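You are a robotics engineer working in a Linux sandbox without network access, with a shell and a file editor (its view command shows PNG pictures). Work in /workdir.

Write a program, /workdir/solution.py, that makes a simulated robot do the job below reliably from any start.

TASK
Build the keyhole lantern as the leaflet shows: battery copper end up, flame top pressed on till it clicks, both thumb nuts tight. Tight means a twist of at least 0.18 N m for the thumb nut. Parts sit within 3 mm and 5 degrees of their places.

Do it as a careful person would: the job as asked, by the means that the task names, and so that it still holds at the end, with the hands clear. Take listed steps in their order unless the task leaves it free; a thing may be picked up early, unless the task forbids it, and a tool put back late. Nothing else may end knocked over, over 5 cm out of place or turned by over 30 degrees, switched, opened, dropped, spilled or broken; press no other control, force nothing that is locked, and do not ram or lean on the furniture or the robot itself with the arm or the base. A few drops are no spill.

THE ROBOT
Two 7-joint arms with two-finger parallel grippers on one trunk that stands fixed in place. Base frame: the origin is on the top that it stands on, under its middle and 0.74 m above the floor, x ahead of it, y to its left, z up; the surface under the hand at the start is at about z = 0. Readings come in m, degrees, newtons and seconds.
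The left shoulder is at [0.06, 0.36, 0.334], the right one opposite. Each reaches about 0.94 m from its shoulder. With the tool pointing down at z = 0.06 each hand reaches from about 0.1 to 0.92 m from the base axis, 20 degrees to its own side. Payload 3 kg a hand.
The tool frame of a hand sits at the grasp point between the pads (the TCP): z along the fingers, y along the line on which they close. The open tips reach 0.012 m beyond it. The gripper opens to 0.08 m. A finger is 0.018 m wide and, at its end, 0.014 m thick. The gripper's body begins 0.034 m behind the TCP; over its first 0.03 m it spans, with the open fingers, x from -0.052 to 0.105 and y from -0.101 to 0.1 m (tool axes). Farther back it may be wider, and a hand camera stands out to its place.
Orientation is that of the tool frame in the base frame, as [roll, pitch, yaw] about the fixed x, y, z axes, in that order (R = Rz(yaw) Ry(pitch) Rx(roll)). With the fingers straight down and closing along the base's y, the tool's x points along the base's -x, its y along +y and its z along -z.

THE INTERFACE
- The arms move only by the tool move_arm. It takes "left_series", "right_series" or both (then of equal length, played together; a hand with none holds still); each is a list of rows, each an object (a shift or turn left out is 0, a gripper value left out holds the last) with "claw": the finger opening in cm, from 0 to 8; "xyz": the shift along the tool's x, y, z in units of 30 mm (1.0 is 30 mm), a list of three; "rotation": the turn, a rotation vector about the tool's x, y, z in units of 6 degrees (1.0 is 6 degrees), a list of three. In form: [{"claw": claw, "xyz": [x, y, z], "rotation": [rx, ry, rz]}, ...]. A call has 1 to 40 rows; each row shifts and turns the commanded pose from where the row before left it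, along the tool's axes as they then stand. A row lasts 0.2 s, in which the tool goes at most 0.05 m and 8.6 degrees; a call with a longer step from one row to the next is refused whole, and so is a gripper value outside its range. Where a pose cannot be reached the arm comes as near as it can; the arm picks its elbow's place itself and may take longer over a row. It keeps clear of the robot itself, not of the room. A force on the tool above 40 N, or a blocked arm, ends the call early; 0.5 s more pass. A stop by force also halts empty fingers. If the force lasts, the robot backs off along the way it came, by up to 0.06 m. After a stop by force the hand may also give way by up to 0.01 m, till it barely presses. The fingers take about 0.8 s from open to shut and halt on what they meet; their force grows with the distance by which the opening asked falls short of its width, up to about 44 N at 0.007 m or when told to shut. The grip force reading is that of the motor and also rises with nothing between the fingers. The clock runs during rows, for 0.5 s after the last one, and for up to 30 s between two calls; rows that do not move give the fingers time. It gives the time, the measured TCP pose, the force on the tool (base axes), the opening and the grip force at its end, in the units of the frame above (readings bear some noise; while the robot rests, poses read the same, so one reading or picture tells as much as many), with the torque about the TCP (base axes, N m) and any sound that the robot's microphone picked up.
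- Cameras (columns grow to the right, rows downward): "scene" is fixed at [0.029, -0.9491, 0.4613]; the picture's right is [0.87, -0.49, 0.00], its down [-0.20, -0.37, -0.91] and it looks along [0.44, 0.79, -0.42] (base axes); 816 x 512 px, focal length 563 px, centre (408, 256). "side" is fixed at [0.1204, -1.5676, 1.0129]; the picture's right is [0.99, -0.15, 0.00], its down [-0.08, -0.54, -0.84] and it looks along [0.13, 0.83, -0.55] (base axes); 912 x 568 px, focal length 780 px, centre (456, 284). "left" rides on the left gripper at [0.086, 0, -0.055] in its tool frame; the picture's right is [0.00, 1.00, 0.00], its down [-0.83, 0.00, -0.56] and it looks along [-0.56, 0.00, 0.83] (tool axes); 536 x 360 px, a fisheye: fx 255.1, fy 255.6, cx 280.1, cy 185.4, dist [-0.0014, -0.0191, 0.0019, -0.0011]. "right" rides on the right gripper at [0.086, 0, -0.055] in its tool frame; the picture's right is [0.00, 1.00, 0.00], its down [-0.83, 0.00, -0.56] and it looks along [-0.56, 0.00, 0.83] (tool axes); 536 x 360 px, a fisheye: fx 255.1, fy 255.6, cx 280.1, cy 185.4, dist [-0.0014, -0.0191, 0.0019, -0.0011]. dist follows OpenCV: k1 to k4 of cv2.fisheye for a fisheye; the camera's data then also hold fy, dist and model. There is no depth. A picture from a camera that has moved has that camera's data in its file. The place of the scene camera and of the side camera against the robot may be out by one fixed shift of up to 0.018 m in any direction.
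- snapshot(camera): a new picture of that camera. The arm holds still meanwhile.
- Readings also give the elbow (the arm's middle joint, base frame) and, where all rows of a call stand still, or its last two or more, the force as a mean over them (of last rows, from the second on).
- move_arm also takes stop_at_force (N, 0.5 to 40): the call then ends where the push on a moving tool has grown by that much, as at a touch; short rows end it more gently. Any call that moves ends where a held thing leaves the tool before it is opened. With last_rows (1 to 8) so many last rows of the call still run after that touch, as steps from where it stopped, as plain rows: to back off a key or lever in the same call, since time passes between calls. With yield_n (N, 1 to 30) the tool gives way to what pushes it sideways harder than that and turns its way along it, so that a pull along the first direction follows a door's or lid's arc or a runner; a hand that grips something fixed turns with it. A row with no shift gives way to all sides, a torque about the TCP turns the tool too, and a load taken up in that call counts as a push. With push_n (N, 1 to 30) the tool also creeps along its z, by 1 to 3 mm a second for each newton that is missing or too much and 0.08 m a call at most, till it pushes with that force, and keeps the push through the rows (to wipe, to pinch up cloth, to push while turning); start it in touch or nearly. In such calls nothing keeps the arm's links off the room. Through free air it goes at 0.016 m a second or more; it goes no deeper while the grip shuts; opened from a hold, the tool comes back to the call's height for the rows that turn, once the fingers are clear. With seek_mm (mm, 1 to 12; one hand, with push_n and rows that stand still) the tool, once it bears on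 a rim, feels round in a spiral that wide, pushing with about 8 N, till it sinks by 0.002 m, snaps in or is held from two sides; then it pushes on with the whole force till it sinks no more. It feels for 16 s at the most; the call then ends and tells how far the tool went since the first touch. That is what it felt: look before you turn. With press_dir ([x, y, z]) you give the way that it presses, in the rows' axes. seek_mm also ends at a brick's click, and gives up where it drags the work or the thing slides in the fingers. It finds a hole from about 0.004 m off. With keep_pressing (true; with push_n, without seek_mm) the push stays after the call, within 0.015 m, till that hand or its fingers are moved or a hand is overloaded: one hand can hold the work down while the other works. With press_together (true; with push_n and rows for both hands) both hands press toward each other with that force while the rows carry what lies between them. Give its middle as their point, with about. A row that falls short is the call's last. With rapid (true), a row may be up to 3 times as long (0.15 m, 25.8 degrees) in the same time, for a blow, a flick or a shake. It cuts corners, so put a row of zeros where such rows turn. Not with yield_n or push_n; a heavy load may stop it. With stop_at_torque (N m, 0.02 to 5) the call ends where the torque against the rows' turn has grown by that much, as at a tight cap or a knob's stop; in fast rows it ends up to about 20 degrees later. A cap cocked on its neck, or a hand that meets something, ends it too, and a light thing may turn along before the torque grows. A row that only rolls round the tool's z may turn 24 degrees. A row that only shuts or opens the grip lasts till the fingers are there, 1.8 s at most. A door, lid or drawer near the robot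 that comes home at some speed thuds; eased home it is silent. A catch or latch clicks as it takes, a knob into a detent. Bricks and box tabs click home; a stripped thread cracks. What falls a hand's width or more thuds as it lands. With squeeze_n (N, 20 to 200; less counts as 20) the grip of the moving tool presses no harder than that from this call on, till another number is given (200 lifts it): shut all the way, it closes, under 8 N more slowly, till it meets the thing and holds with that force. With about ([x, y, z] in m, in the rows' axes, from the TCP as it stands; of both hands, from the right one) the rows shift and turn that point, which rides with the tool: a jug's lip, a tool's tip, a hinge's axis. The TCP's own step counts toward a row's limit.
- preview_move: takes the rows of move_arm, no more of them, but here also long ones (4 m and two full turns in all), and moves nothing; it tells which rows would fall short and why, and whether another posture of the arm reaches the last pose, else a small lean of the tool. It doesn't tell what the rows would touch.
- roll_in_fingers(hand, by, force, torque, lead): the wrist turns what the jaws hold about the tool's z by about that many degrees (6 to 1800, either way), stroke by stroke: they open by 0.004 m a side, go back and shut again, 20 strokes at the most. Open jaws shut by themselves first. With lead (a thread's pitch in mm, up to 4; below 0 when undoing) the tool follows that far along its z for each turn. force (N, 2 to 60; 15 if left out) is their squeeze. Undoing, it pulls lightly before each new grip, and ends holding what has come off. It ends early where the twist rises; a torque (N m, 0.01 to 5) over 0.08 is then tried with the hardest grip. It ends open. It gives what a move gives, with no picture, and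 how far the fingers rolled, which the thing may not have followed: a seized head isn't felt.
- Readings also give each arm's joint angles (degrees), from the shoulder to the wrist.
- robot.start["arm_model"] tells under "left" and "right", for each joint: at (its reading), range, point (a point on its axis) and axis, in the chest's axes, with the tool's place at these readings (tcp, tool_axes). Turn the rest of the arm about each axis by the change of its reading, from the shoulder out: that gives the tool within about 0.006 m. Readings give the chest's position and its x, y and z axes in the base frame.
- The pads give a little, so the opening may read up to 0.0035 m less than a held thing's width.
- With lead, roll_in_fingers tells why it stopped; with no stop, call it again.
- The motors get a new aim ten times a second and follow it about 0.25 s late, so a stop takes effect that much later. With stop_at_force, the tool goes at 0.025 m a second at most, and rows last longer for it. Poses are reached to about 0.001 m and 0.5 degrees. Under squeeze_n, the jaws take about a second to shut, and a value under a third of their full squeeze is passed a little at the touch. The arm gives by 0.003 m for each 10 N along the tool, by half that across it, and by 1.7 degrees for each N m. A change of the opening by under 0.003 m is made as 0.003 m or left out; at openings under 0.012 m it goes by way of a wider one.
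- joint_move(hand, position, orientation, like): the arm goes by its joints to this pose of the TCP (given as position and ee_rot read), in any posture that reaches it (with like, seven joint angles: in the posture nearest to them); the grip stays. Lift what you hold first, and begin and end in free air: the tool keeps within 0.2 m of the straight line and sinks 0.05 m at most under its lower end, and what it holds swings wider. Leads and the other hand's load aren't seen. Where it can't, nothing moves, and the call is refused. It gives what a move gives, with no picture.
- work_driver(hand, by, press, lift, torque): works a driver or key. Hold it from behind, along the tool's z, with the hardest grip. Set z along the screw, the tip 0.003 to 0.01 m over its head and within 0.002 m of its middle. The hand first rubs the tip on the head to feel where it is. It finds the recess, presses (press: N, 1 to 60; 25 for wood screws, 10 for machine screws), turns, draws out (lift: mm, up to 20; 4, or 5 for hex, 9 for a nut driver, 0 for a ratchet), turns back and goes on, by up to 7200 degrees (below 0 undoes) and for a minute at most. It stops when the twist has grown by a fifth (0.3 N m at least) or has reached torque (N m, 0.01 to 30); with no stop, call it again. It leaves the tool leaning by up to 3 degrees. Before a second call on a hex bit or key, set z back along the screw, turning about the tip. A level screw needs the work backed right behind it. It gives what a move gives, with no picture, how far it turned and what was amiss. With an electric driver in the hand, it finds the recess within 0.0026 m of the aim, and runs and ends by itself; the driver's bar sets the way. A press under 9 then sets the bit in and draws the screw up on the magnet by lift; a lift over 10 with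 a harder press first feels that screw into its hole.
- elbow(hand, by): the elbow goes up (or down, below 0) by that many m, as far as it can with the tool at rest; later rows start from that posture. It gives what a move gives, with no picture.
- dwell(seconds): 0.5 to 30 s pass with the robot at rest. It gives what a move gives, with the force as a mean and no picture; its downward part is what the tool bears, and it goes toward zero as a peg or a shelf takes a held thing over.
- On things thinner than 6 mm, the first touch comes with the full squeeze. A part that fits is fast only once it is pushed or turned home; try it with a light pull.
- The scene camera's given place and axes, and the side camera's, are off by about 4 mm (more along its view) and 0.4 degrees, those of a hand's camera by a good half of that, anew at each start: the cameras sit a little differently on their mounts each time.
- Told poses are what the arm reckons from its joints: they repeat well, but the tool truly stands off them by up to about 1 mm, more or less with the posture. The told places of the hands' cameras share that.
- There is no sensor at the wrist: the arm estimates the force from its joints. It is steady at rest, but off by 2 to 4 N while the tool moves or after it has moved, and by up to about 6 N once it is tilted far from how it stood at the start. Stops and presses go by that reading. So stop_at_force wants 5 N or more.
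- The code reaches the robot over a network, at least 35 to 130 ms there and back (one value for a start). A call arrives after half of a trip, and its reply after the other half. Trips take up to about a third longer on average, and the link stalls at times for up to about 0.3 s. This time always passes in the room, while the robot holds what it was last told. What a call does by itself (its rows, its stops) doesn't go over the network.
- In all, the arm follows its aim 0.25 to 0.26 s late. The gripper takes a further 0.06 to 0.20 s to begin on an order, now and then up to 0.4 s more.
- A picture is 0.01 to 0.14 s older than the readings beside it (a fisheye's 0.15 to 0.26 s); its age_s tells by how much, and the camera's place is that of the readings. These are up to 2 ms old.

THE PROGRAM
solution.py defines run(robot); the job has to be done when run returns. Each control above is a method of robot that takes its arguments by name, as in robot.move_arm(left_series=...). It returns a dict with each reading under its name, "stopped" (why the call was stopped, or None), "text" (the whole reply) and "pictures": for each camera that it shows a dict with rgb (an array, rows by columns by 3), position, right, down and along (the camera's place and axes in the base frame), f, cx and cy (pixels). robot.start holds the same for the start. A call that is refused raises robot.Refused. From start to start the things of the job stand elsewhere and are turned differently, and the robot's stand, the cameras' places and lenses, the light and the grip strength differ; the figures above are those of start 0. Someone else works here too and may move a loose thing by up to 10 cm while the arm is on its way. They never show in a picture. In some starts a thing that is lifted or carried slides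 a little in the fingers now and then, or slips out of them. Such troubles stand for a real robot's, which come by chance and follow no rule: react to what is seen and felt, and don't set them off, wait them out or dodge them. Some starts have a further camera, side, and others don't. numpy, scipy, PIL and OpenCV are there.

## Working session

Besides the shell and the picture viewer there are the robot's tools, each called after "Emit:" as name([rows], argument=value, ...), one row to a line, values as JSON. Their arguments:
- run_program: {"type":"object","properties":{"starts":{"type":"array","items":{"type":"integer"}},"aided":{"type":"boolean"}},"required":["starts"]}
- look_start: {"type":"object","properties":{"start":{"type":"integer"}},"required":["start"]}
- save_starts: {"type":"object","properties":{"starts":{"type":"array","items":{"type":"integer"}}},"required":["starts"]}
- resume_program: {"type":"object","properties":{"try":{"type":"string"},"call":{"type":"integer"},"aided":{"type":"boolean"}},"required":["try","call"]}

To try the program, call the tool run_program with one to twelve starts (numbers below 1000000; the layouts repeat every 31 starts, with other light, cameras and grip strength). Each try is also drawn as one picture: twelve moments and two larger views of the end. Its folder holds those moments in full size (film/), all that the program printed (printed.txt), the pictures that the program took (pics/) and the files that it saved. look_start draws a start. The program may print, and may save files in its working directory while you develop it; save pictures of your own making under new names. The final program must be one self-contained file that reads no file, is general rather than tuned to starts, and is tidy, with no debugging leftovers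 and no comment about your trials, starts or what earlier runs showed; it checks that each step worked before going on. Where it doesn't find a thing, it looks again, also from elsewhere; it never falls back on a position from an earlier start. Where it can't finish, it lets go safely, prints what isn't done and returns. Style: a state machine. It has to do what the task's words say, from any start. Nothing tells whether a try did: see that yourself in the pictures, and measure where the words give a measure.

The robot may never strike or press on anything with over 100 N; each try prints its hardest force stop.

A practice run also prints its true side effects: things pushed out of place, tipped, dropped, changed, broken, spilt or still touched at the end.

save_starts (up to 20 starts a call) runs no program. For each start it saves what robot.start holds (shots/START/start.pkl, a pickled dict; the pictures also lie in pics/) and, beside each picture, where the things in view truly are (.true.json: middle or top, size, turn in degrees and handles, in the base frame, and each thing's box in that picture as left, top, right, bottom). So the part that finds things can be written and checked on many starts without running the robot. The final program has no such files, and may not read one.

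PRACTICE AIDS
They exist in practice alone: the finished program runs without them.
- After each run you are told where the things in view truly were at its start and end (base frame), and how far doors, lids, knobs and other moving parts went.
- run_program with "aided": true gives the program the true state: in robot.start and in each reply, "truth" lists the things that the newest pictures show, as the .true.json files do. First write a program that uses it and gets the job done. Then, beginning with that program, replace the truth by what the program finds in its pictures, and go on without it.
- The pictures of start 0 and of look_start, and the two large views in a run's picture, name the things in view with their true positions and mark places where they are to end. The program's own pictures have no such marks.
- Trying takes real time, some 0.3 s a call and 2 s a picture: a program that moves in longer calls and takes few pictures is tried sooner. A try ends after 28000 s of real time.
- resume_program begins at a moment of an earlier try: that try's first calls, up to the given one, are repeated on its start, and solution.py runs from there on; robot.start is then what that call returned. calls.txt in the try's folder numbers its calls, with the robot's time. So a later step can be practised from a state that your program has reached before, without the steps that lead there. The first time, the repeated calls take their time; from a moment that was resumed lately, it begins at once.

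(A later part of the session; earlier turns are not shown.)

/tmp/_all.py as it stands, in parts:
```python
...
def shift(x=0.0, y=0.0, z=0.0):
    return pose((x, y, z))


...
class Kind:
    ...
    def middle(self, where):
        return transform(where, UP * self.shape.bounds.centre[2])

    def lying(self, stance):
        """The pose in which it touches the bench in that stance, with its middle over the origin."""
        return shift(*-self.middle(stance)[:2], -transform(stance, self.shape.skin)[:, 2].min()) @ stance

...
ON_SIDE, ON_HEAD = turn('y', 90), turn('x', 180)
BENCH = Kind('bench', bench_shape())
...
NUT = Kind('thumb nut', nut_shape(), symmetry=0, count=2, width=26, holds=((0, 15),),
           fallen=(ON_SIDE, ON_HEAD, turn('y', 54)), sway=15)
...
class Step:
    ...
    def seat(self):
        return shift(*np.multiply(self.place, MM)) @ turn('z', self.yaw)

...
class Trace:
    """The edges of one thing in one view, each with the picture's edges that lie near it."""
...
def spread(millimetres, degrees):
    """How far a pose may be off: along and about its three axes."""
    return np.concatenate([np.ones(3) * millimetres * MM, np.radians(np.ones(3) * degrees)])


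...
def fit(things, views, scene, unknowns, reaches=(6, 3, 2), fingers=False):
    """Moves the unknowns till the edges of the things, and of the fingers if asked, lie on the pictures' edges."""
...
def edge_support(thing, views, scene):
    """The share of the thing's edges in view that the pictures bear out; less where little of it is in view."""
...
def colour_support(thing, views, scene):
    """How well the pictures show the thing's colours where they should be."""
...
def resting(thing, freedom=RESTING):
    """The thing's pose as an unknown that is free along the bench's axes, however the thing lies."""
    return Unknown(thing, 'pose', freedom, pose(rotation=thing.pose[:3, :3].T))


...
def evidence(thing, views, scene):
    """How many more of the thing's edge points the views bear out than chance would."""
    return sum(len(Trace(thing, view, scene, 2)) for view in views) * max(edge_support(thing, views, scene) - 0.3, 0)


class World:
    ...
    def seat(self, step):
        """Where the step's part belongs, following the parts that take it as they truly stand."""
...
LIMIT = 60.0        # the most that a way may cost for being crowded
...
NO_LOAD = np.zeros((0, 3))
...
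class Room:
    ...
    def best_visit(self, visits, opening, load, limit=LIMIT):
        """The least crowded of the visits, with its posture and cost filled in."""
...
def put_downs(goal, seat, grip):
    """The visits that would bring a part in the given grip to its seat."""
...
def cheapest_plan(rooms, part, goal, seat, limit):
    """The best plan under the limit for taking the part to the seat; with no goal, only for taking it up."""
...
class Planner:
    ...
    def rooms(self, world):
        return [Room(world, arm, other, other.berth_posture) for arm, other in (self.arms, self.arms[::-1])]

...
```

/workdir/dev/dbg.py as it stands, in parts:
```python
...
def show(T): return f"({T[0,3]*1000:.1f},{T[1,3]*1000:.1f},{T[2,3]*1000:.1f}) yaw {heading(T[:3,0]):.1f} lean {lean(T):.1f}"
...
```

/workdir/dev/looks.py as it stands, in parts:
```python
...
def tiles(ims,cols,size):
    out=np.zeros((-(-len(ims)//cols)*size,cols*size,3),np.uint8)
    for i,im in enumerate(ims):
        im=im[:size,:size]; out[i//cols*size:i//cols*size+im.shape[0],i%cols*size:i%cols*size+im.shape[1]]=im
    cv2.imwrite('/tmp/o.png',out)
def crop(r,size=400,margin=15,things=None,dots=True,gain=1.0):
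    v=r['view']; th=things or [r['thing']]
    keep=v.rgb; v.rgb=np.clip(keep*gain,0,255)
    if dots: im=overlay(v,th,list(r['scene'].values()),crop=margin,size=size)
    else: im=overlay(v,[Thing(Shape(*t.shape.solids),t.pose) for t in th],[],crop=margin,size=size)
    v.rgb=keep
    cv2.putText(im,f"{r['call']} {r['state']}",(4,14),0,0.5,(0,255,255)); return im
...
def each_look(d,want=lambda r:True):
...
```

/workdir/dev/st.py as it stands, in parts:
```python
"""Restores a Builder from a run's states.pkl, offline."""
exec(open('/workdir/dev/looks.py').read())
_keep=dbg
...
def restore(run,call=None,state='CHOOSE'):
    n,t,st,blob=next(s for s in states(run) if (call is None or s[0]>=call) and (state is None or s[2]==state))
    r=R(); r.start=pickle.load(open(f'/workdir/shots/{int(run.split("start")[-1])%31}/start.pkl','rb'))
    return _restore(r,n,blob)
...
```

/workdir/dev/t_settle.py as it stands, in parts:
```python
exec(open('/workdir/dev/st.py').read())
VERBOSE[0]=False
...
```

```bash
cd /workdir && cat > /tmp/b.py <<'EOF'
exec(open('/workdir/dev/st.py').read())
import time
for call in (120,185):
    b=restore('runs/039_start2',call); step=b.steps[-1]
    part=next(t for t in b.world.loose if t.kind is NUT); print(show(part.pose), show(b.world.seat(step)), show(b.world.base.pose))
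    for room in b.planner.rooms(b.world):
        t=time.time(); p=cheapest_plan([room],part,step,b.world.seat(step),LIMIT); q=cheapest_plan([room],part,None,None,LIMIT)
        v=room.best_visit(put_downs(step,b.world.seat(step),NUT.plain_grip),0.034,NO_LOAD,1e4)
        print(room.arm.side,p and round(p.cost,1),q and round(q.cost,1),round(v.cost,1),round(time.time()-t,1))
EOF
python3 /tmp/b.py; cat src/30_vision.py
```

```text
(275.4,-293.2,-0.2) yaw -0.0 lean 0.0 (286.8,221.7,171.5) yaw 98.6 lean 0.0 (298.5,144.7,-0.5) yaw 98.6 lean 0.0
left None 1.8 inf 2.5
right None 2.9 4.8 2.8
(540.0,579.8,0.0) yaw 0.0 lean 0.0 (286.8,221.7,171.5) yaw 98.6 lean 0.0 (298.5,144.7,-0.5) yaw 98.6 lean 0.0
left None 0.5 inf 2.5
right None None 4.8 0.1


# ---------------------------------------------------------------- pictures

# Each colour as log(red / green), log(blue / green) and log(green), against the bench top: means, then spreads.
COLOURS = {
    'amber': ((0.58, -0.65, -0.2), (0.2, 0.45, 0.7)),
    'black': ((0.04, -0.03, -1.15), (0.12, 0.11, 0.5)),
    'brass': ((0.35, -0.76, -0.1), (0.105, 0.36, 0.85)),
    'copper': ((0.49, -0.42, -0.35), (0.14, 0.25, 0.8)),
    'dark wood': ((0.47, -0.25, -0.85), (0.09, 0.1, 0.6)),
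    'grey wood': ((0.28, -0.15, -0.2), (0.05, 0.07, 0.55)),
    'pale wood': ((0.28, -0.24, 0.1), (0.055, 0.1, 0.6)),
    'red': ((0.71, 0.0, -0.3), (0.15, 0.08, 0.5)),
    'red wood': ((0.41, -0.11, -0.2), (0.08, 0.07, 0.5)),
    'steel': ((0.12, 0.1, 0.3), (0.05, 0.075, 0.7)),
    'tan wood': ((0.37, -0.25, 0.0), (0.07, 0.085, 0.55)),
    'wax': ((0.16, -0.05, 0.25), (0.055, 0.075, 0.65)),
}


def tint(rgb):
    red, green, blue = np.moveaxis(np.log(np.maximum(rgb, 0) + 4), -1, 0)
    return np.stack([red - green, blue - green, green], axis=-1)


def likeness(tints, colour):
    mean, deviation = np.array(COLOURS[colour], np.float32)
    return 1 / (1 + (np.square((tints - mean) / deviation).sum(axis=-1) / 6) ** 3)


def told_pose(picture):
    axes = np.array([picture['right'], picture['down'], picture['along']], float).T
    return pose(picture['position'], Rotation.from_matrix(axes).as_matrix())


class Camera:
    """What is learnt of a camera: where it truly sits against its told place, and how it shows the bench top."""

    def __init__(self):
        self.mount = np.eye(4)
        self.bench_tint = np.zeros(3, np.float32)

    def align(self, views):
        """Finds the mount from where the pictures show the fingers."""
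        found = []
        for offset in itertools.product((-2, 0, 2), (-2, 0, 2), (-4, 0, 4)):
            self.mount = np.eye(4)
            unknown = Unknown(self, 'mount', MOUNTING)
            unknown.move(np.array([*offset, 0, 0, 0]) * MM)
            fit([], views, [], [unknown], (6, 3, 2), fingers=True)
            found.append((sum(edge_support(view.hand, [view], []) for view in views), self.mount))
        self.mount = max(found, key=lambda pair: pair[0])[1]

    def balance(self, views):
        spots = np.array(list(itertools.product(np.arange(0.1, 0.5, 0.01), np.arange(-0.5, 0.5, 0.01), [0.0])))
        tints = np.vstack([tint(view.sample(view.rgb, view.project(spots[view.sees(spots, [])]))) for view in views])
        self.bench_tint = np.median(tints[tints[:, 0] < np.percentile(tints[:, 0], 50)], axis=0)


class View:
    """One picture, with what is needed to find edges and colours in it."""

    def __init__(self, picture, camera, tool=None, opening=OPEN):
        self.told = told_pose(picture)
        self.camera = camera
        self.tool = tool
        self.hand = None if tool is None else Thing(jaws_shape(round(opening, 4)), tool)
        self.drift = np.eye(4)
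        self.focal = np.array([picture['f'], picture.get('fy', picture['f'])])
        self.centre = np.array([picture['cx'], picture['cy']])
        self.lens = np.array(picture['dist']) if picture.get('model') == 'fisheye' else None
        self.rgb = np.asarray(picture['rgb'], np.float32)
        mixing = np.array([[0.35, 0.45, 0.2], [0.8, -0.8, 0.0], [0.25, 0.25, -0.5]], np.float32)
        self.smooth = cv2.GaussianBlur(self.rgb @ mixing.T, (0, 0), 0.7)
        self.slopes = [cv2.Scharr(self.smooth, -1, dx, 1 - dx, scale=1 / 32) for dx in (1, 0)]
        self.light = cv2.GaussianBlur(self.smooth[..., 0], (0, 0), 2.0)
        self.grain = float(np.median(np.linalg.norm(self.slopes[0], axis=2)[self.light > 15]))

    @property
    def pose(self):
        return self.told @ self.camera.mount @ self.drift

    def project(self, points):
        local = transform(inverse(self.pose), points)
        if self.lens is None:
            return local[..., :2] / np.maximum(local[..., 2:], 1e-6) * self.focal + self.centre
        radius = np.hypot(local[..., 0], local[..., 1]) + 1e-12
        angle = np.arctan2(radius, local[..., 2])
        bent = angle * np.polyval([*self.lens[::-1], 1.0], np.minimum(angle, 1.5) ** 2)
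        return local[..., :2] * (bent / radius)[..., None] * self.focal + self.centre

    def inside(self, pixels, border=4):
        height, width = self.light.shape
        within = np.all((pixels > border) & (pixels < [width - border, height - border]), axis=-1)
        if self.lens is not None:
            within &= np.linalg.norm((pixels - self.centre) / self.focal, axis=-1) < LENS_CIRCLE
        return within

    def sees(self, points, things, own=None):
        """Which of the points lie in the picture and are hidden neither by the things nor by the hand."""
        eye = self.pose[:3, 3]
        seen = self.inside(self.project(points))
        for thing in [*things, self.hand]:
            if thing is not None and seen.any():
                grown = -0.25 * MM if thing is own else 1.0 * MM if thing is self.hand else 0.0
                seen[seen] = ~thing.hides(eye, points[seen], grown)
        return seen

    @staticmethod
    def sample(image, pixels, how=cv2.INTER_LINEAR):
        flat = pixels.reshape(-1, 2).astype(np.float32)
        padded = np.pad(flat, ((0, -len(flat) % 512), (0, 0))).reshape(-1, 512, 2)
        values = cv2.remap(image, padded, None, how, borderMode=cv2.BORDER_REPLICATE)
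        return values.reshape(-1, *image.shape[2:])[:len(flat)].reshape(*pixels.shape[:-1], *image.shape[2:])

    def contrast(self, pixels, normals):
        """How plainly an edge runs through the pixels, square to the normals; 1 is just plain."""
        across, down = (self.sample(slope, pixels, cv2.INTER_CUBIC) for slope in self.slopes)
        step = np.linalg.norm(across * normals[..., :1] + down * normals[..., 1:], axis=-1)
        slant = np.linalg.norm(down * normals[..., :1] - across * normals[..., 1:], axis=-1)
        return np.sqrt(np.maximum(step ** 2 - slant ** 2, 0))

    def tints(self, pixels):
        return tint(self.sample(self.rgb, pixels)) - self.camera.bench_tint

    def plain(self, pixels):
        return 1.5 * self.grain + 0.015 * self.sample(self.light, pixels)


# ---------------------------------------------------------------- fitting shapes to edges

class Trace:
    """The edges of one thing in one view, each with the picture's edges that lie near it."""

    def __init__(self, thing, view, scene, reach):
        self.thing, self.view = thing, view
        eye = view.pose[:3, 3]
        outline = thing.shape.outline(transform(inverse(thing.pose), eye))
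        points = transform(thing.pose, outline[:, :3])
        tangents = outline[:, 3:] @ thing.pose[:3, :3].T
        others = [other for other in scene if other is not thing]
        self.shown = view.sees(points, [thing, *others], own=thing)
        self.shown &= np.abs((unit(points - eye) * tangents).sum(axis=1)) < 0.975
        self.local = outline[self.shown, :3]
        if not len(self):
            return
        self.pixels = view.project(points[self.shown])
        along = unit(view.project(points[self.shown] + MM * tangents[self.shown]) - self.pixels)
        self.normals = along[:, ::-1] * [1, -1]
        steps = np.arange(-reach - 1, reach + 1.1, 0.5)
        line = self.pixels[:, None] + steps[None, :, None] * self.normals[:, None]
        profile = np.mean([view.contrast(line + side * along[:, None], self.normals[:, None])
                           for side in (-1, 0, 1)], axis=0) / view.plain(self.pixels)[:, None]
        before, peak, after = profile[:, :-2], profile[:, 1:-1], profile[:, 2:]
        bend = np.minimum(before - 2 * peak + after, -1e-6)
        self.places = steps[1:-1] + np.clip(0.25 * (before - after) / bend, -0.25, 0.25)
        self.strengths = np.where((peak >= before) & (peak > after) & (peak > 0.7), peak, 0)

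    def __len__(self):
        return len(self.local)

    def misses(self, width):
        """Each point's distance in pixels from its likeliest edge, and the trust that edge earns."""
        points = transform(self.thing.pose, self.local)
        moved = ((self.view.project(points) - self.pixels) * self.normals).sum(axis=1)
        apart = self.places - moved[:, None]
        best = np.argmax(self.strengths ** 0.7 * np.exp(-0.5 * (apart / width) ** 2), axis=1)
        rows = np.arange(len(best))
        strength = self.strengths[rows, best] ** 2
        return apart[rows, best], strength / (strength + 2.0)

    def leverage(self, frame):
        """Pixels that each point moves across its edge for a twist of the thing in the given frame."""
        points = transform(self.thing.pose, self.local)
        here = self.view.project(points)
        slope = np.stack([((self.view.project(points + 1e-5 * axis) - here) * self.normals).sum(axis=1) / 1e-5
                          for axis in frame[:3, :3].T], axis=1)
        return np.hstack([slope, np.cross(transform(inverse(frame), points), slope)])


def spread(millimetres, degrees):
    """How far a pose may be off: along and about its three axes."""
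    return np.concatenate([np.ones(3) * millimetres * MM, np.radians(np.ones(3) * degrees)])


MOUNTING = spread((1.2, 1.2, 2.4), 0.25)


@dataclass
class Unknown:
    """A pose to be fitted: an attribute of its owner, free by `spread` in the axes of `frame`."""
    owner: object
    attribute: str
    spread: np.ndarray
    frame: np.ndarray = field(default_factory=lambda: np.eye(4))

    def __post_init__(self):
        self.start = getattr(self.owner, self.attribute).copy()
        self.twist = np.zeros(6)

    def move(self, step):
        self.twist = self.twist + step
        setattr(self.owner, self.attribute, nudged(self.start @ self.frame, self.twist) @ inverse(self.frame))

    def leverage(self, trace):
        if self.owner is trace.thing:
            return trace.leverage(trace.thing.pose @ self.frame)
        if self.owner is trace.view or self.owner is trace.view.camera:
            return -trace.leverage(trace.view.pose)
        return np.zeros((len(trace), 6))


def fit(things, views, scene, unknowns, reaches=(6, 3, 2), fingers=False):
    """Moves the unknowns till the edges of the things, and of the fingers if asked, lie on the pictures' edges."""
    stiffness = np.concatenate([unknown.spread for unknown in unknowns]) ** -2
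    for reach in reaches:
        traces = [trace for view in views for thing in [*things, *[view.hand] * fingers]
                  if len(trace := Trace(thing, view, scene, reach))]
        if not traces:
            return
        levers = np.vstack([np.hstack([unknown.leverage(trace) for unknown in unknowns]) for trace in traces])
        for width in reach * np.array([0.8, 0.6, 0.45, 0.4]):
            misses, trust = np.hstack([trace.misses(width) for trace in traces])
            weights = trust / (1 + (misses / (0.6 * width)) ** 2) ** 2
            twists = np.concatenate([unknown.twist for unknown in unknowns])
            step = np.linalg.solve(levers.T @ (levers * weights[:, None]) + np.diag(stiffness),
                                   levers.T @ (weights * misses) - stiffness * twists)
            for unknown, part in zip(unknowns, step.reshape(-1, 6)):
                unknown.move(part)


def edge_support(thing, views, scene):
    """The share of the thing's edges in view that the pictures bear out; less where little of it is in view."""
    traces = [trace for view in views if len(trace := Trace(thing, view, scene, 2))]
    if not traces:
        return 0.0
    misses, trust = np.hstack([trace.misses(1.0) for trace in traces])
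    enough = min(0.15 * len(views), 0.8) * len(thing.shape.edges)
    return float(np.sum(trust * np.exp(-0.5 * (misses / 0.8) ** 2)) / max(len(trust), enough))


def grip_support(part, view, scene):
    """Like edge_support, with each edge counting by how far it would move if the part slid between the pads."""
    trace = Trace(part, view, scene, 2)
    if not len(trace):
        return 0.0
    misses, trust = trace.misses(1.0)
    weights = np.linalg.norm(trace.leverage(view.tool)[:, [0, 2, 4]] * [1, 1, 20], axis=1)
    return float(np.average(trust * np.exp(-0.5 * misses ** 2), weights=weights))


def seen_grip(shape, grip, view, scene):
    """How a held part lies in the fingers: as it did, unless the view plainly shows it slid down or swivelled."""
    pads = view.tool[:3, 1]
    frame = pose(view.tool[:3, 3], unit(np.array([np.cross(pads, UP), pads, UP - pads * pads[2]])).T)
    hold = inverse(frame) @ view.tool @ grip
    sliding = [(0, spread((0.1, 0.03, 2), 0.03), 0.08)]
    swivelling = [(tilt, spread((0.3, 0.03, 2), (0.03, 1, 0.03)), 0.2) for tilt in (0, -3, 3, -6, 6, -10, 10)]
    found = [(grip_support(Thing(shape, view.tool @ grip), view, scene), grip)]
    for down, (tilt, freedom, doubt) in itertools.product(range(-3, 19, 3), sliding + swivelling):
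        part = Thing(shape, frame @ shift(z=-down * MM) @ turn('y', tilt) @ hold)
        fit([part], [view], scene, [Unknown(part, 'pose', freedom, inverse(hold))], (5, 3, 2))
        change = np.abs(twist_between(frame, part.pose @ inverse(hold))) / spread((25, 25, 200), 100)
        found.append((grip_support(part, view, scene) - doubt - change.sum(), inverse(view.tool) @ part.pose))
    dbg('   held', round(found[0][0], 2), *[f'{s:.2f} {tw(inverse(frame) @ view.tool @ g @ inverse(hold))[::2]}' for s, g in sorted(found[1:], key=lambda p: -p[0])[:1]])
    return max(found, key=lambda pair: pair[0])[1]


def colour_support(thing, views, scene):
    """How well the pictures show the thing's colours where they should be."""
    local, names = thing.shape.paint
    points, scores = transform(thing.pose, local), []
    seen = [view.sees(points, [thing, *(other for other in scene if other is not thing)], own=thing) for view in views]
    for name in set(names):
        tints = np.vstack([view.tints(view.project(points[shown & (names == name)]))
                           for view, shown in zip(views, seen) if (shown & (names == name)).any()] or [np.zeros((0, 3))])
        if len(tints):
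            scores.append(likeness(tints, name).mean())
    return float(np.mean(scores)) if scores else 0.0
```

```bash
cd /workdir && cat > /tmp/c.py <<'EOF'
exec(open('/workdir/dev/looks.py').read())
ims=[]
for run,calls in (('14',(396,403)),('25',(307,314))):
  for r in each_look('runs/039_start'+run,lambda r:r['call'] in calls):
    t=r['thing']; v=r['view']; sc=[o for o in r['scene'].values() if o is not t and o.kind is not BENCH]
    place=NUT.middle(t.pose)
    for st in (np.eye(4),ON_HEAD):
        t.pose=shift(*place[:2])@NUT.lying(st)
        fit([t],[v],sc,[resting(t,spread((5,5,0.3),(0.05,0.05,10)))],(8,4,2))
        print(run,r['call'],show(t.pose),round(evidence(t,[v],sc)),round(edge_support(t,[v],sc),2),len(Trace(t,v,sc,2)),round(colour_support(t,[v],sc),2))
        ims.append(crop(r,300))
tiles(ims,4,300)
EOF
python3 /tmp/c.py
```

```text
14 396 (490.5,-599.4,0.0) yaw -0.02 lean 0.00 23 0.69 58 0.89
14 396 (489.9,-599.9,16.3) yaw 0.02 lean 180.00 17 0.52 78 0.9
14 403 (490.5,-599.6,-0.0) yaw 0.00 lean 0.00 6 0.39 70 0.79
14 403 (490.8,-599.8,16.3) yaw -0.01 lean 180.00 30 0.65 85 0.75
25 307 (320.6,-560.4,-0.0) yaw -0.03 lean 0.00 19 0.62 58 0.91
25 307 (319.6,-560.8,16.3) yaw -0.00 lean 180.00 15 0.49 78 0.92
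25 314 (322.3,-561.4,-0.0) yaw 0.00 lean 0.00 9 0.42 70 0.79
25 314 (321.5,-560.9,16.3) yaw 0.00 lean 180.00 31 0.66 85 0.88
```

View /tmp/o.png

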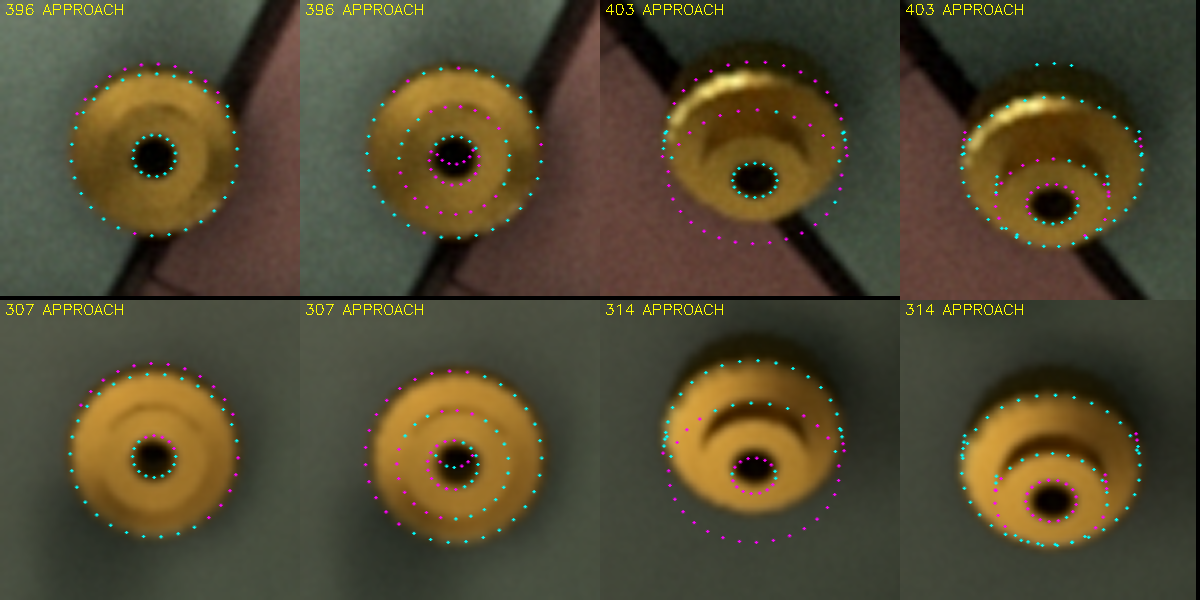

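```bash
cd /workdir && awk -F'[][ ]' '$2>=222 && $2<=256' runs/039_start14/log.txt | cut -c1-220; cat > /tmp/c.py <<'EOF'
exec(open('/workdir/dev/looks.py').read())
ims=[]
for r in each_look('runs/039_start14',lambda r:222<=r['call']<=256):
    ims.append(crop(r,300,margin=25))
tiles(ims,4,300)
EOF
python3 /tmp/c.py
```

```text
[223 476s] SETTLE thumb nut
[225 477s]    leaning 0.18 0.22 (545.3,-427.3,16.5) yaw -74.9 lean 105.0
[225 477s]    leaning 0.18 0.19 (542.4,-428.0,16.3) yaw -74.9 lean 105.0
[225 477s]    stance 0 18 (541.4,-411.0,12.8) yaw -66.0 lean 90.0
[225 477s]    located [ -0.6   -3.63  16.57 175.66  -0.57  23.13] 0.56 TRUE-est [-227.9   88.8   -3.8] yaw 20.0 tilt 180 z [0.0, 0.017]
[226 481s] CHOOSE thumb nut
[226 481s] plan thumb nut right (546.0,-425.3,16.4) yaw 107.8 lean 135.0 15.9
[226 481s] APPROACH thumb nut
[227 496s]    route 1 1.6
[232 504s]    leaning 0.33 0.4 (542.8,-415.4,12.8) yaw -68.0 lean 90.0
[232 504s]    leaning 0.33 0.5 (541.7,-411.0,12.8) yaw -72.5 lean 83.0
[232 504s]    located [ 0.06  0.33  0.    0.88 -7.02  0.01] 0.5 TRUE-est [-228.    88.7   -4.8] yaw 26.5 tilt 180 z [0.0, 0.017]
[232 504s] GRASP thumb nut
[236 510s]    leaning 0.36 0.35 (541.7,-410.9,12.7) yaw -73.0 lean 83.0
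[236 510s]    leaning 0.36 0.41 (541.9,-411.0,12.1) yaw -73.1 lean 81.0
[236 510s]    located [ 0.24 -0.06 -0.11 -0.05 -0.    0.01] 0.36 TRUE-est [-228.    88.6   -4.5] yaw 26.5 tilt 180 z [0.0, 0.017]
[238 514s]    width 0.0245 32.1 [ 0.2 -1.  -0.7]
[240 515s]    gripped [ 0.15  0.4   0.1  -0.06 -0.02  0.1 ] TRUE-est [-227.5   89.1   -4.5] yaw 27.3 tilt 180 z [0.0, 0.017]
[241 517s] CARRY thumb nut
[241 517s]    place (540.4,-421.6,17.6) yaw -75.0 lean 150.0 2.0
[241 517s]    route 1 1.6
[243 523s] ALIGN thumb nut
[246 527s]    held 0.14 0.30 [ 0.02  2.63 -3.63]
[246 527s]    sighted TRUE-est [-224.    89.5  -25.4] yaw -151.2 tilt 180 z [0.0, 0.017]
[247 529s] INSERT thumb nut
[248 532s]    stopped: stopped in row 12 (right hand): the force on the tool changed by as much as was asked; the commanded pose now 
[250 534s]    inserted 0 1.2 0.0 [-0.14 -0.23 -1.23 -0.3   0.05  0.  ] TRUE-est [-224.2   90.3   -2.1] yaw -151.2 tilt 180 z [0.0, 0.017]
[250 534s] RELEASE thumb nut
[252 536s] SETTLE thumb nut
[254 537s]    leaning 0.21 0.27 (544.2,-424.7,1.9) yaw 104.9 lean 15.0
[254 537s]    leaning 0.21 0.2 (541.3,-422.2,1.8) yaw 104.9 lean 16.4
[254 537s]    located [-1.83  1.62 -0.76 -0.    0.    0.01] 0.21 TRUE-est [-222.9   92.3   -0.6] yaw -151.0 tilt 180 z [0.0, 0.017]
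[254 537s] TROUBLE the thumb nut is not where it was
[254 537s] RECOVER thumb nut
[256 542s] SURVEY 
[256 542s]    route 1 1.1
```

View /tmp/o.png

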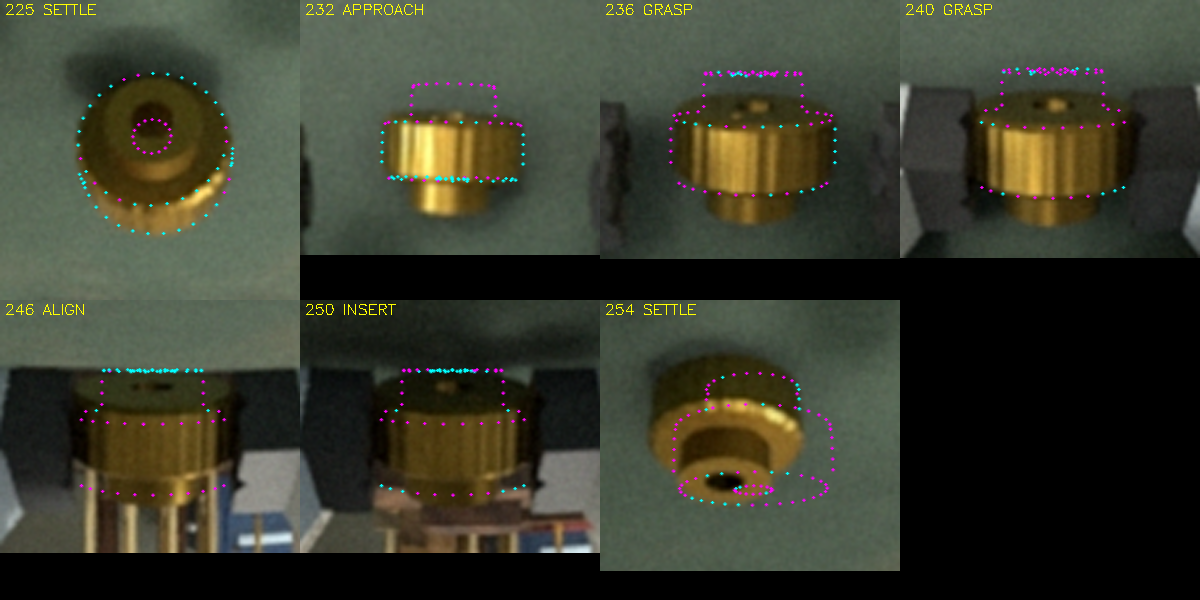

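```bash
cd /workdir && for f in runs/*/log.txt; do awk -v f=$f '/\] (GRASP|CARRY|ALIGN|RETRY|INSERT|RECOVER) /{last=$0} /stopped:.*left the tool/{print f, last, "|", $4,$5,$6,$7}' $f; done | cut -c1-150; cat dev/edit.py; sed -n 1,58p src/20_shapes.py; grep -n "class Shape" -A75 src/10_geometry.py
```

```text
runs/018_start6/log.txt [387 542s] GRASP post | stopped in row 4
runs/019_start6/log.txt [388 542s] GRASP post | stopped in row 4
runs/023_start6/log.txt [750 1012s] GRASP roof | stopped in row 5
runs/031_start3/log.txt [169 251s] ALIGN thumb nut | stopped in row 5
runs/031_start7/log.txt [142 223s] ALIGN thumb nut | stopped in row 4
runs/036_start1/log.txt [707 1111s] GRASP thumb nut | stopped in row 9
runs/036_start1/log.txt [762 1192s] GRASP thumb nut | stopped in row 5
runs/037_start1/log.txt [709 1148s] GRASP thumb nut | stopped in row 6
runs/037_start13/log.txt [340 521s] GRASP post | stopped in row 4
runs/037_start13/log.txt [707 1044s] GRASP thumb nut | stopped in row 5
runs/037_start4/log.txt [574 841s] GRASP handle | stopped in row 4
runs/037_start8/log.txt [142 261s] GRASP battery | stopped in row 9
runs/037_start8/log.txt [194 342s] GRASP battery | stopped in row 5
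runs/037_start8/log.txt [699 1102s] CARRY thumb nut | stopped (right hand): the
runs/037_start8/log.txt [888 1399s] GRASP thumb nut | stopped in row 4
runs/037_start8/log.txt [938 1469s] GRASP thumb nut | stopped in row 6
runs/038_start21/log.txt [252 426s] GRASP amber tube | stopped in row 6
runs/038_start21/log.txt [656 1016s] GRASP panel | stopped in row 4
runs/038_start21/log.txt [741 1137s] GRASP panel | stopped in row 4
runs/039_start14/log.txt [344 729s] ALIGN thumb nut | stopped in row 7
runs/039_start26/log.txt [187 310s] GRASP battery | stopped in row 5
runs/039_start28/log.txt [303 521s] GRASP handle | stopped in row 9
def sub(path, old, new, count=1):
    path='/workdir/src/'+path if '/' not in path else path
    s=open(path).read(); assert old in s, (path, old); open(path,'w').write(s.replace(old,new,count))
def between(path, first, last, new):
    """Replaces from the start of `first` up to the start of `last`."""
    path='/workdir/src/'+path if '/' not in path else path
    s=open(path).read(); a=s.index(first); b=s.index(last,a+1) if last else len(s); open(path,'w').write(s[:a]+new+s[b:])


# ---------------------------------------------------------------- the hand and the kit

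OPEN = 0.08
LENS_CIRCLE = 1.04
FINGER_SOLIDS = 8
SIDES = (-1, 1)


@cache
def jaws_shape(opening):
    """The fingers and the palm, which are all that a hand's camera sees of its own hand."""
    inner = opening / MM / 2
    sections = ((18, 0, 14.5, (-7, 12)), (20, 4, 18, (-11.5, -7)), (20, 5, 21, (-16, -11.5)), (21, 8, 26.5, (-34, -16)))
    fingers = [box(width, (side * (inner + near), side * (inner + far)), z)
               for side in (-1, 1) for width, near, far, z in sections]
    shape = Shape(*fingers, box(48, 204, (-62, -34)))
    lines = ((9, (1, 9.25), (14.1, 9.25)), (9, (9.2, -3), (9.2, 8)), (9, (14.1, -3), (14.1, 8)),
             (10.5, (13.7, -6), (25.05, -22.7)), (10.5, (25.05, -23), (25.05, -29)))
    for side, (x, *ends) in itertools.product(SIDES, lines):
        shape.path([(x, side * (inner + y), z) for y, z in ends])
    return shape


@cache
def hand_shape(opening):
    camera = [box((28, 78), 14, (-102, -66)), box((74, 113), 32, (-86, -57)), box((86, 105), 32, (-57, -49))]
    return Shape(*jaws_shape(opening).solids, *camera, box(62, 204, (-122, -62)), box((-53, -28), 32, (-84, -46)),
                 drum(92, (-290, -105)), box(56, 184, (-158, -112)))


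def tip_height(tool):
    return transform(tool, [(side * 9 * MM, 0, 12 * MM) for side in SIDES])[:, 2].min()


DECK, ROD_X, ROD_TOP, SOCKET = 22.0, 78.0, 178.0, 47.0


def stand_shape():
    """The column between the arms, and the arms' feet."""
    column = [drum(100, (0, 46)), box(50, 50, (46, 90)), box((-90, 77), 52, (88, 115)), box((-30, 48), 32, (115, 170)),
              box((-75, 15), 32, (170, 260)), box((-135, -25), 32, (260, 400))]
    feet = [solid for y in (-360, 360) for solid in (
        drum(140, (0, 80), x=60, y=y), drum(122, (80, 300), x=60, y=y), box((-95, 50), (y - 95, y + 95), (0, 100)))]
    return Shape(*column, *feet)


def bench_shape():
    """The wall and the bench top, about the middle of the leaflet's lower edge."""
    shape = Shape(box((194, 400), 3000, (-100, 1500)))
    shape.path([(0, -210.5, 1), (0, 210.5, 1), (147, 210.5, 266.5), (147, -210.5, 266.5)], closed=True)
    for side in SIDES:
        shape.path([(194, side * 280, 0), (194, side * 560, 0)]).path([(-250, side * 638, 0), (100, side * 638, 0)])
    return shape


def base_shape():
178:class Shape:
179-    """A rigid thing: solids that take up room, and edges that show in a picture (millimetres)."""
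180-
181-    def __init__(self, *solids):
182-        self.solids = list(solids)
183-        self.edges = np.zeros((0, 6))
184-        self.barrels = []
185-
186-    def path(self, corners, closed=False):
187-        corners = np.array(corners, float) * MM
188-        ends = np.roll(corners, -1, axis=0) if closed else corners[1:]
189-        for start, end in zip(corners, ends):
190-            length = np.linalg.norm(end - start)
191-            self.edges = np.vstack([self.edges, line(start, end, int(np.ceil(length / (2.5 * MM + length / 60))))])
192-        return self
193-
194-    def rectangle(self, width, depth, z, x=0.0, y=0.0):
195-        return self.path([(x + i * width / 2, y + j * depth / 2, z)
196-                          for i, j in ((1, 1), (-1, 1), (-1, -1), (1, -1))], closed=True)
197-
198-    def circle(self, diameter, z, x=0.0, y=0.0):
199-        angles = np.linspace(0, 2 * np.pi, 12 + int(diameter * 0.77), endpoint=False)
200-        radial = np.stack([np.cos(angles), np.sin(angles), 0 * angles], axis=1)
201-        points = (np.array([x, y, z]) + radial * diameter / 2) * MM
202-        self.edges = np.vstack([self.edges, np.hstack([points, np.cross(UP, radial)])])
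203-        return self
204-
205-    def barrel(self, diameter, z, x=0.0, y=0.0):
206-        """A round wall, or with two diameters a cone, whose outline depends on where it is seen from."""
207-        self.barrels.append((np.ones(2) * diameter * MM / 2, np.multiply(z, MM), np.array([x, y, 0]) * MM))
208-        return self
209-
210-    def outline(self, eye):
211-        """Edge points with their tangents, as seen from the eye."""
212-        parts = [self.edges]
213-        for radii, heights, centre in self.barrels:
214-            towards = (eye - centre)[:2]
215-            radius_at_eye = radii[0] + (radii[1] - radii[0]) * (eye[2] - heights[0]) / (heights[1] - heights[0])
216-            apart = np.arccos(np.clip(radius_at_eye / np.linalg.norm(towards), -1, 1))
217-            count = 2 + int((heights[1] - heights[0]) / (3.8 * MM))
218-            for angle in np.arctan2(towards[1], towards[0]) + np.array([-apart, apart]):
219-                low, high = centre + np.outer(radii, [np.cos(angle), np.sin(angle), 0]) + np.outer(heights, UP)
220-                parts.append(line(low, high, count))
221-        return np.vstack(parts)
222-
223-    def gap(self, points):
224-        return np.min([solid.gap(points) for solid in self.solids], axis=0)
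225-
226-    @cached_property
227-    def bounds(self):
228-        low = np.min([solid.centre - solid.half for solid in self.solids], axis=0)
229-        high = np.max([solid.centre + solid.half for solid in self.solids], axis=0)
230-        return Solid((low + high) / 2, (high - low) / 2)
231-
232-    @cached_property
233-    def crown(self):
234-        """The height of its top in the middle."""
235-        heights = np.arange(0, 0.2, 0.1 * MM)
236-        return heights[self.gap(np.outer(heights, UP)) <= 0].max(initial=0.0)
237-
238-    @cached_property
239-    def skin(self):
240-        return np.vstack([solid.skin(max(4 * MM, solid.half.max() / 16)) for solid in self.solids])
241-
242-    @cached_property
243-    def hull(self):
244-        """Fewer points on the skin, enough to keep clear of large things."""
245-        return np.vstack([solid.skin(60 * MM) for solid in self.solids])
246-
247-    @cached_property
248-    def core(self):
249-        """Points a little way under the skin."""
250-        return np.vstack([replace(solid, half=np.maximum(solid.half - 1.5 * MM, 0), bore=solid.bore and solid.bore + 1.5 * MM)
251-                          .skin(self.bounds.half.max() / 4) for solid in self.solids])
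252-
253-    @cached_property
```

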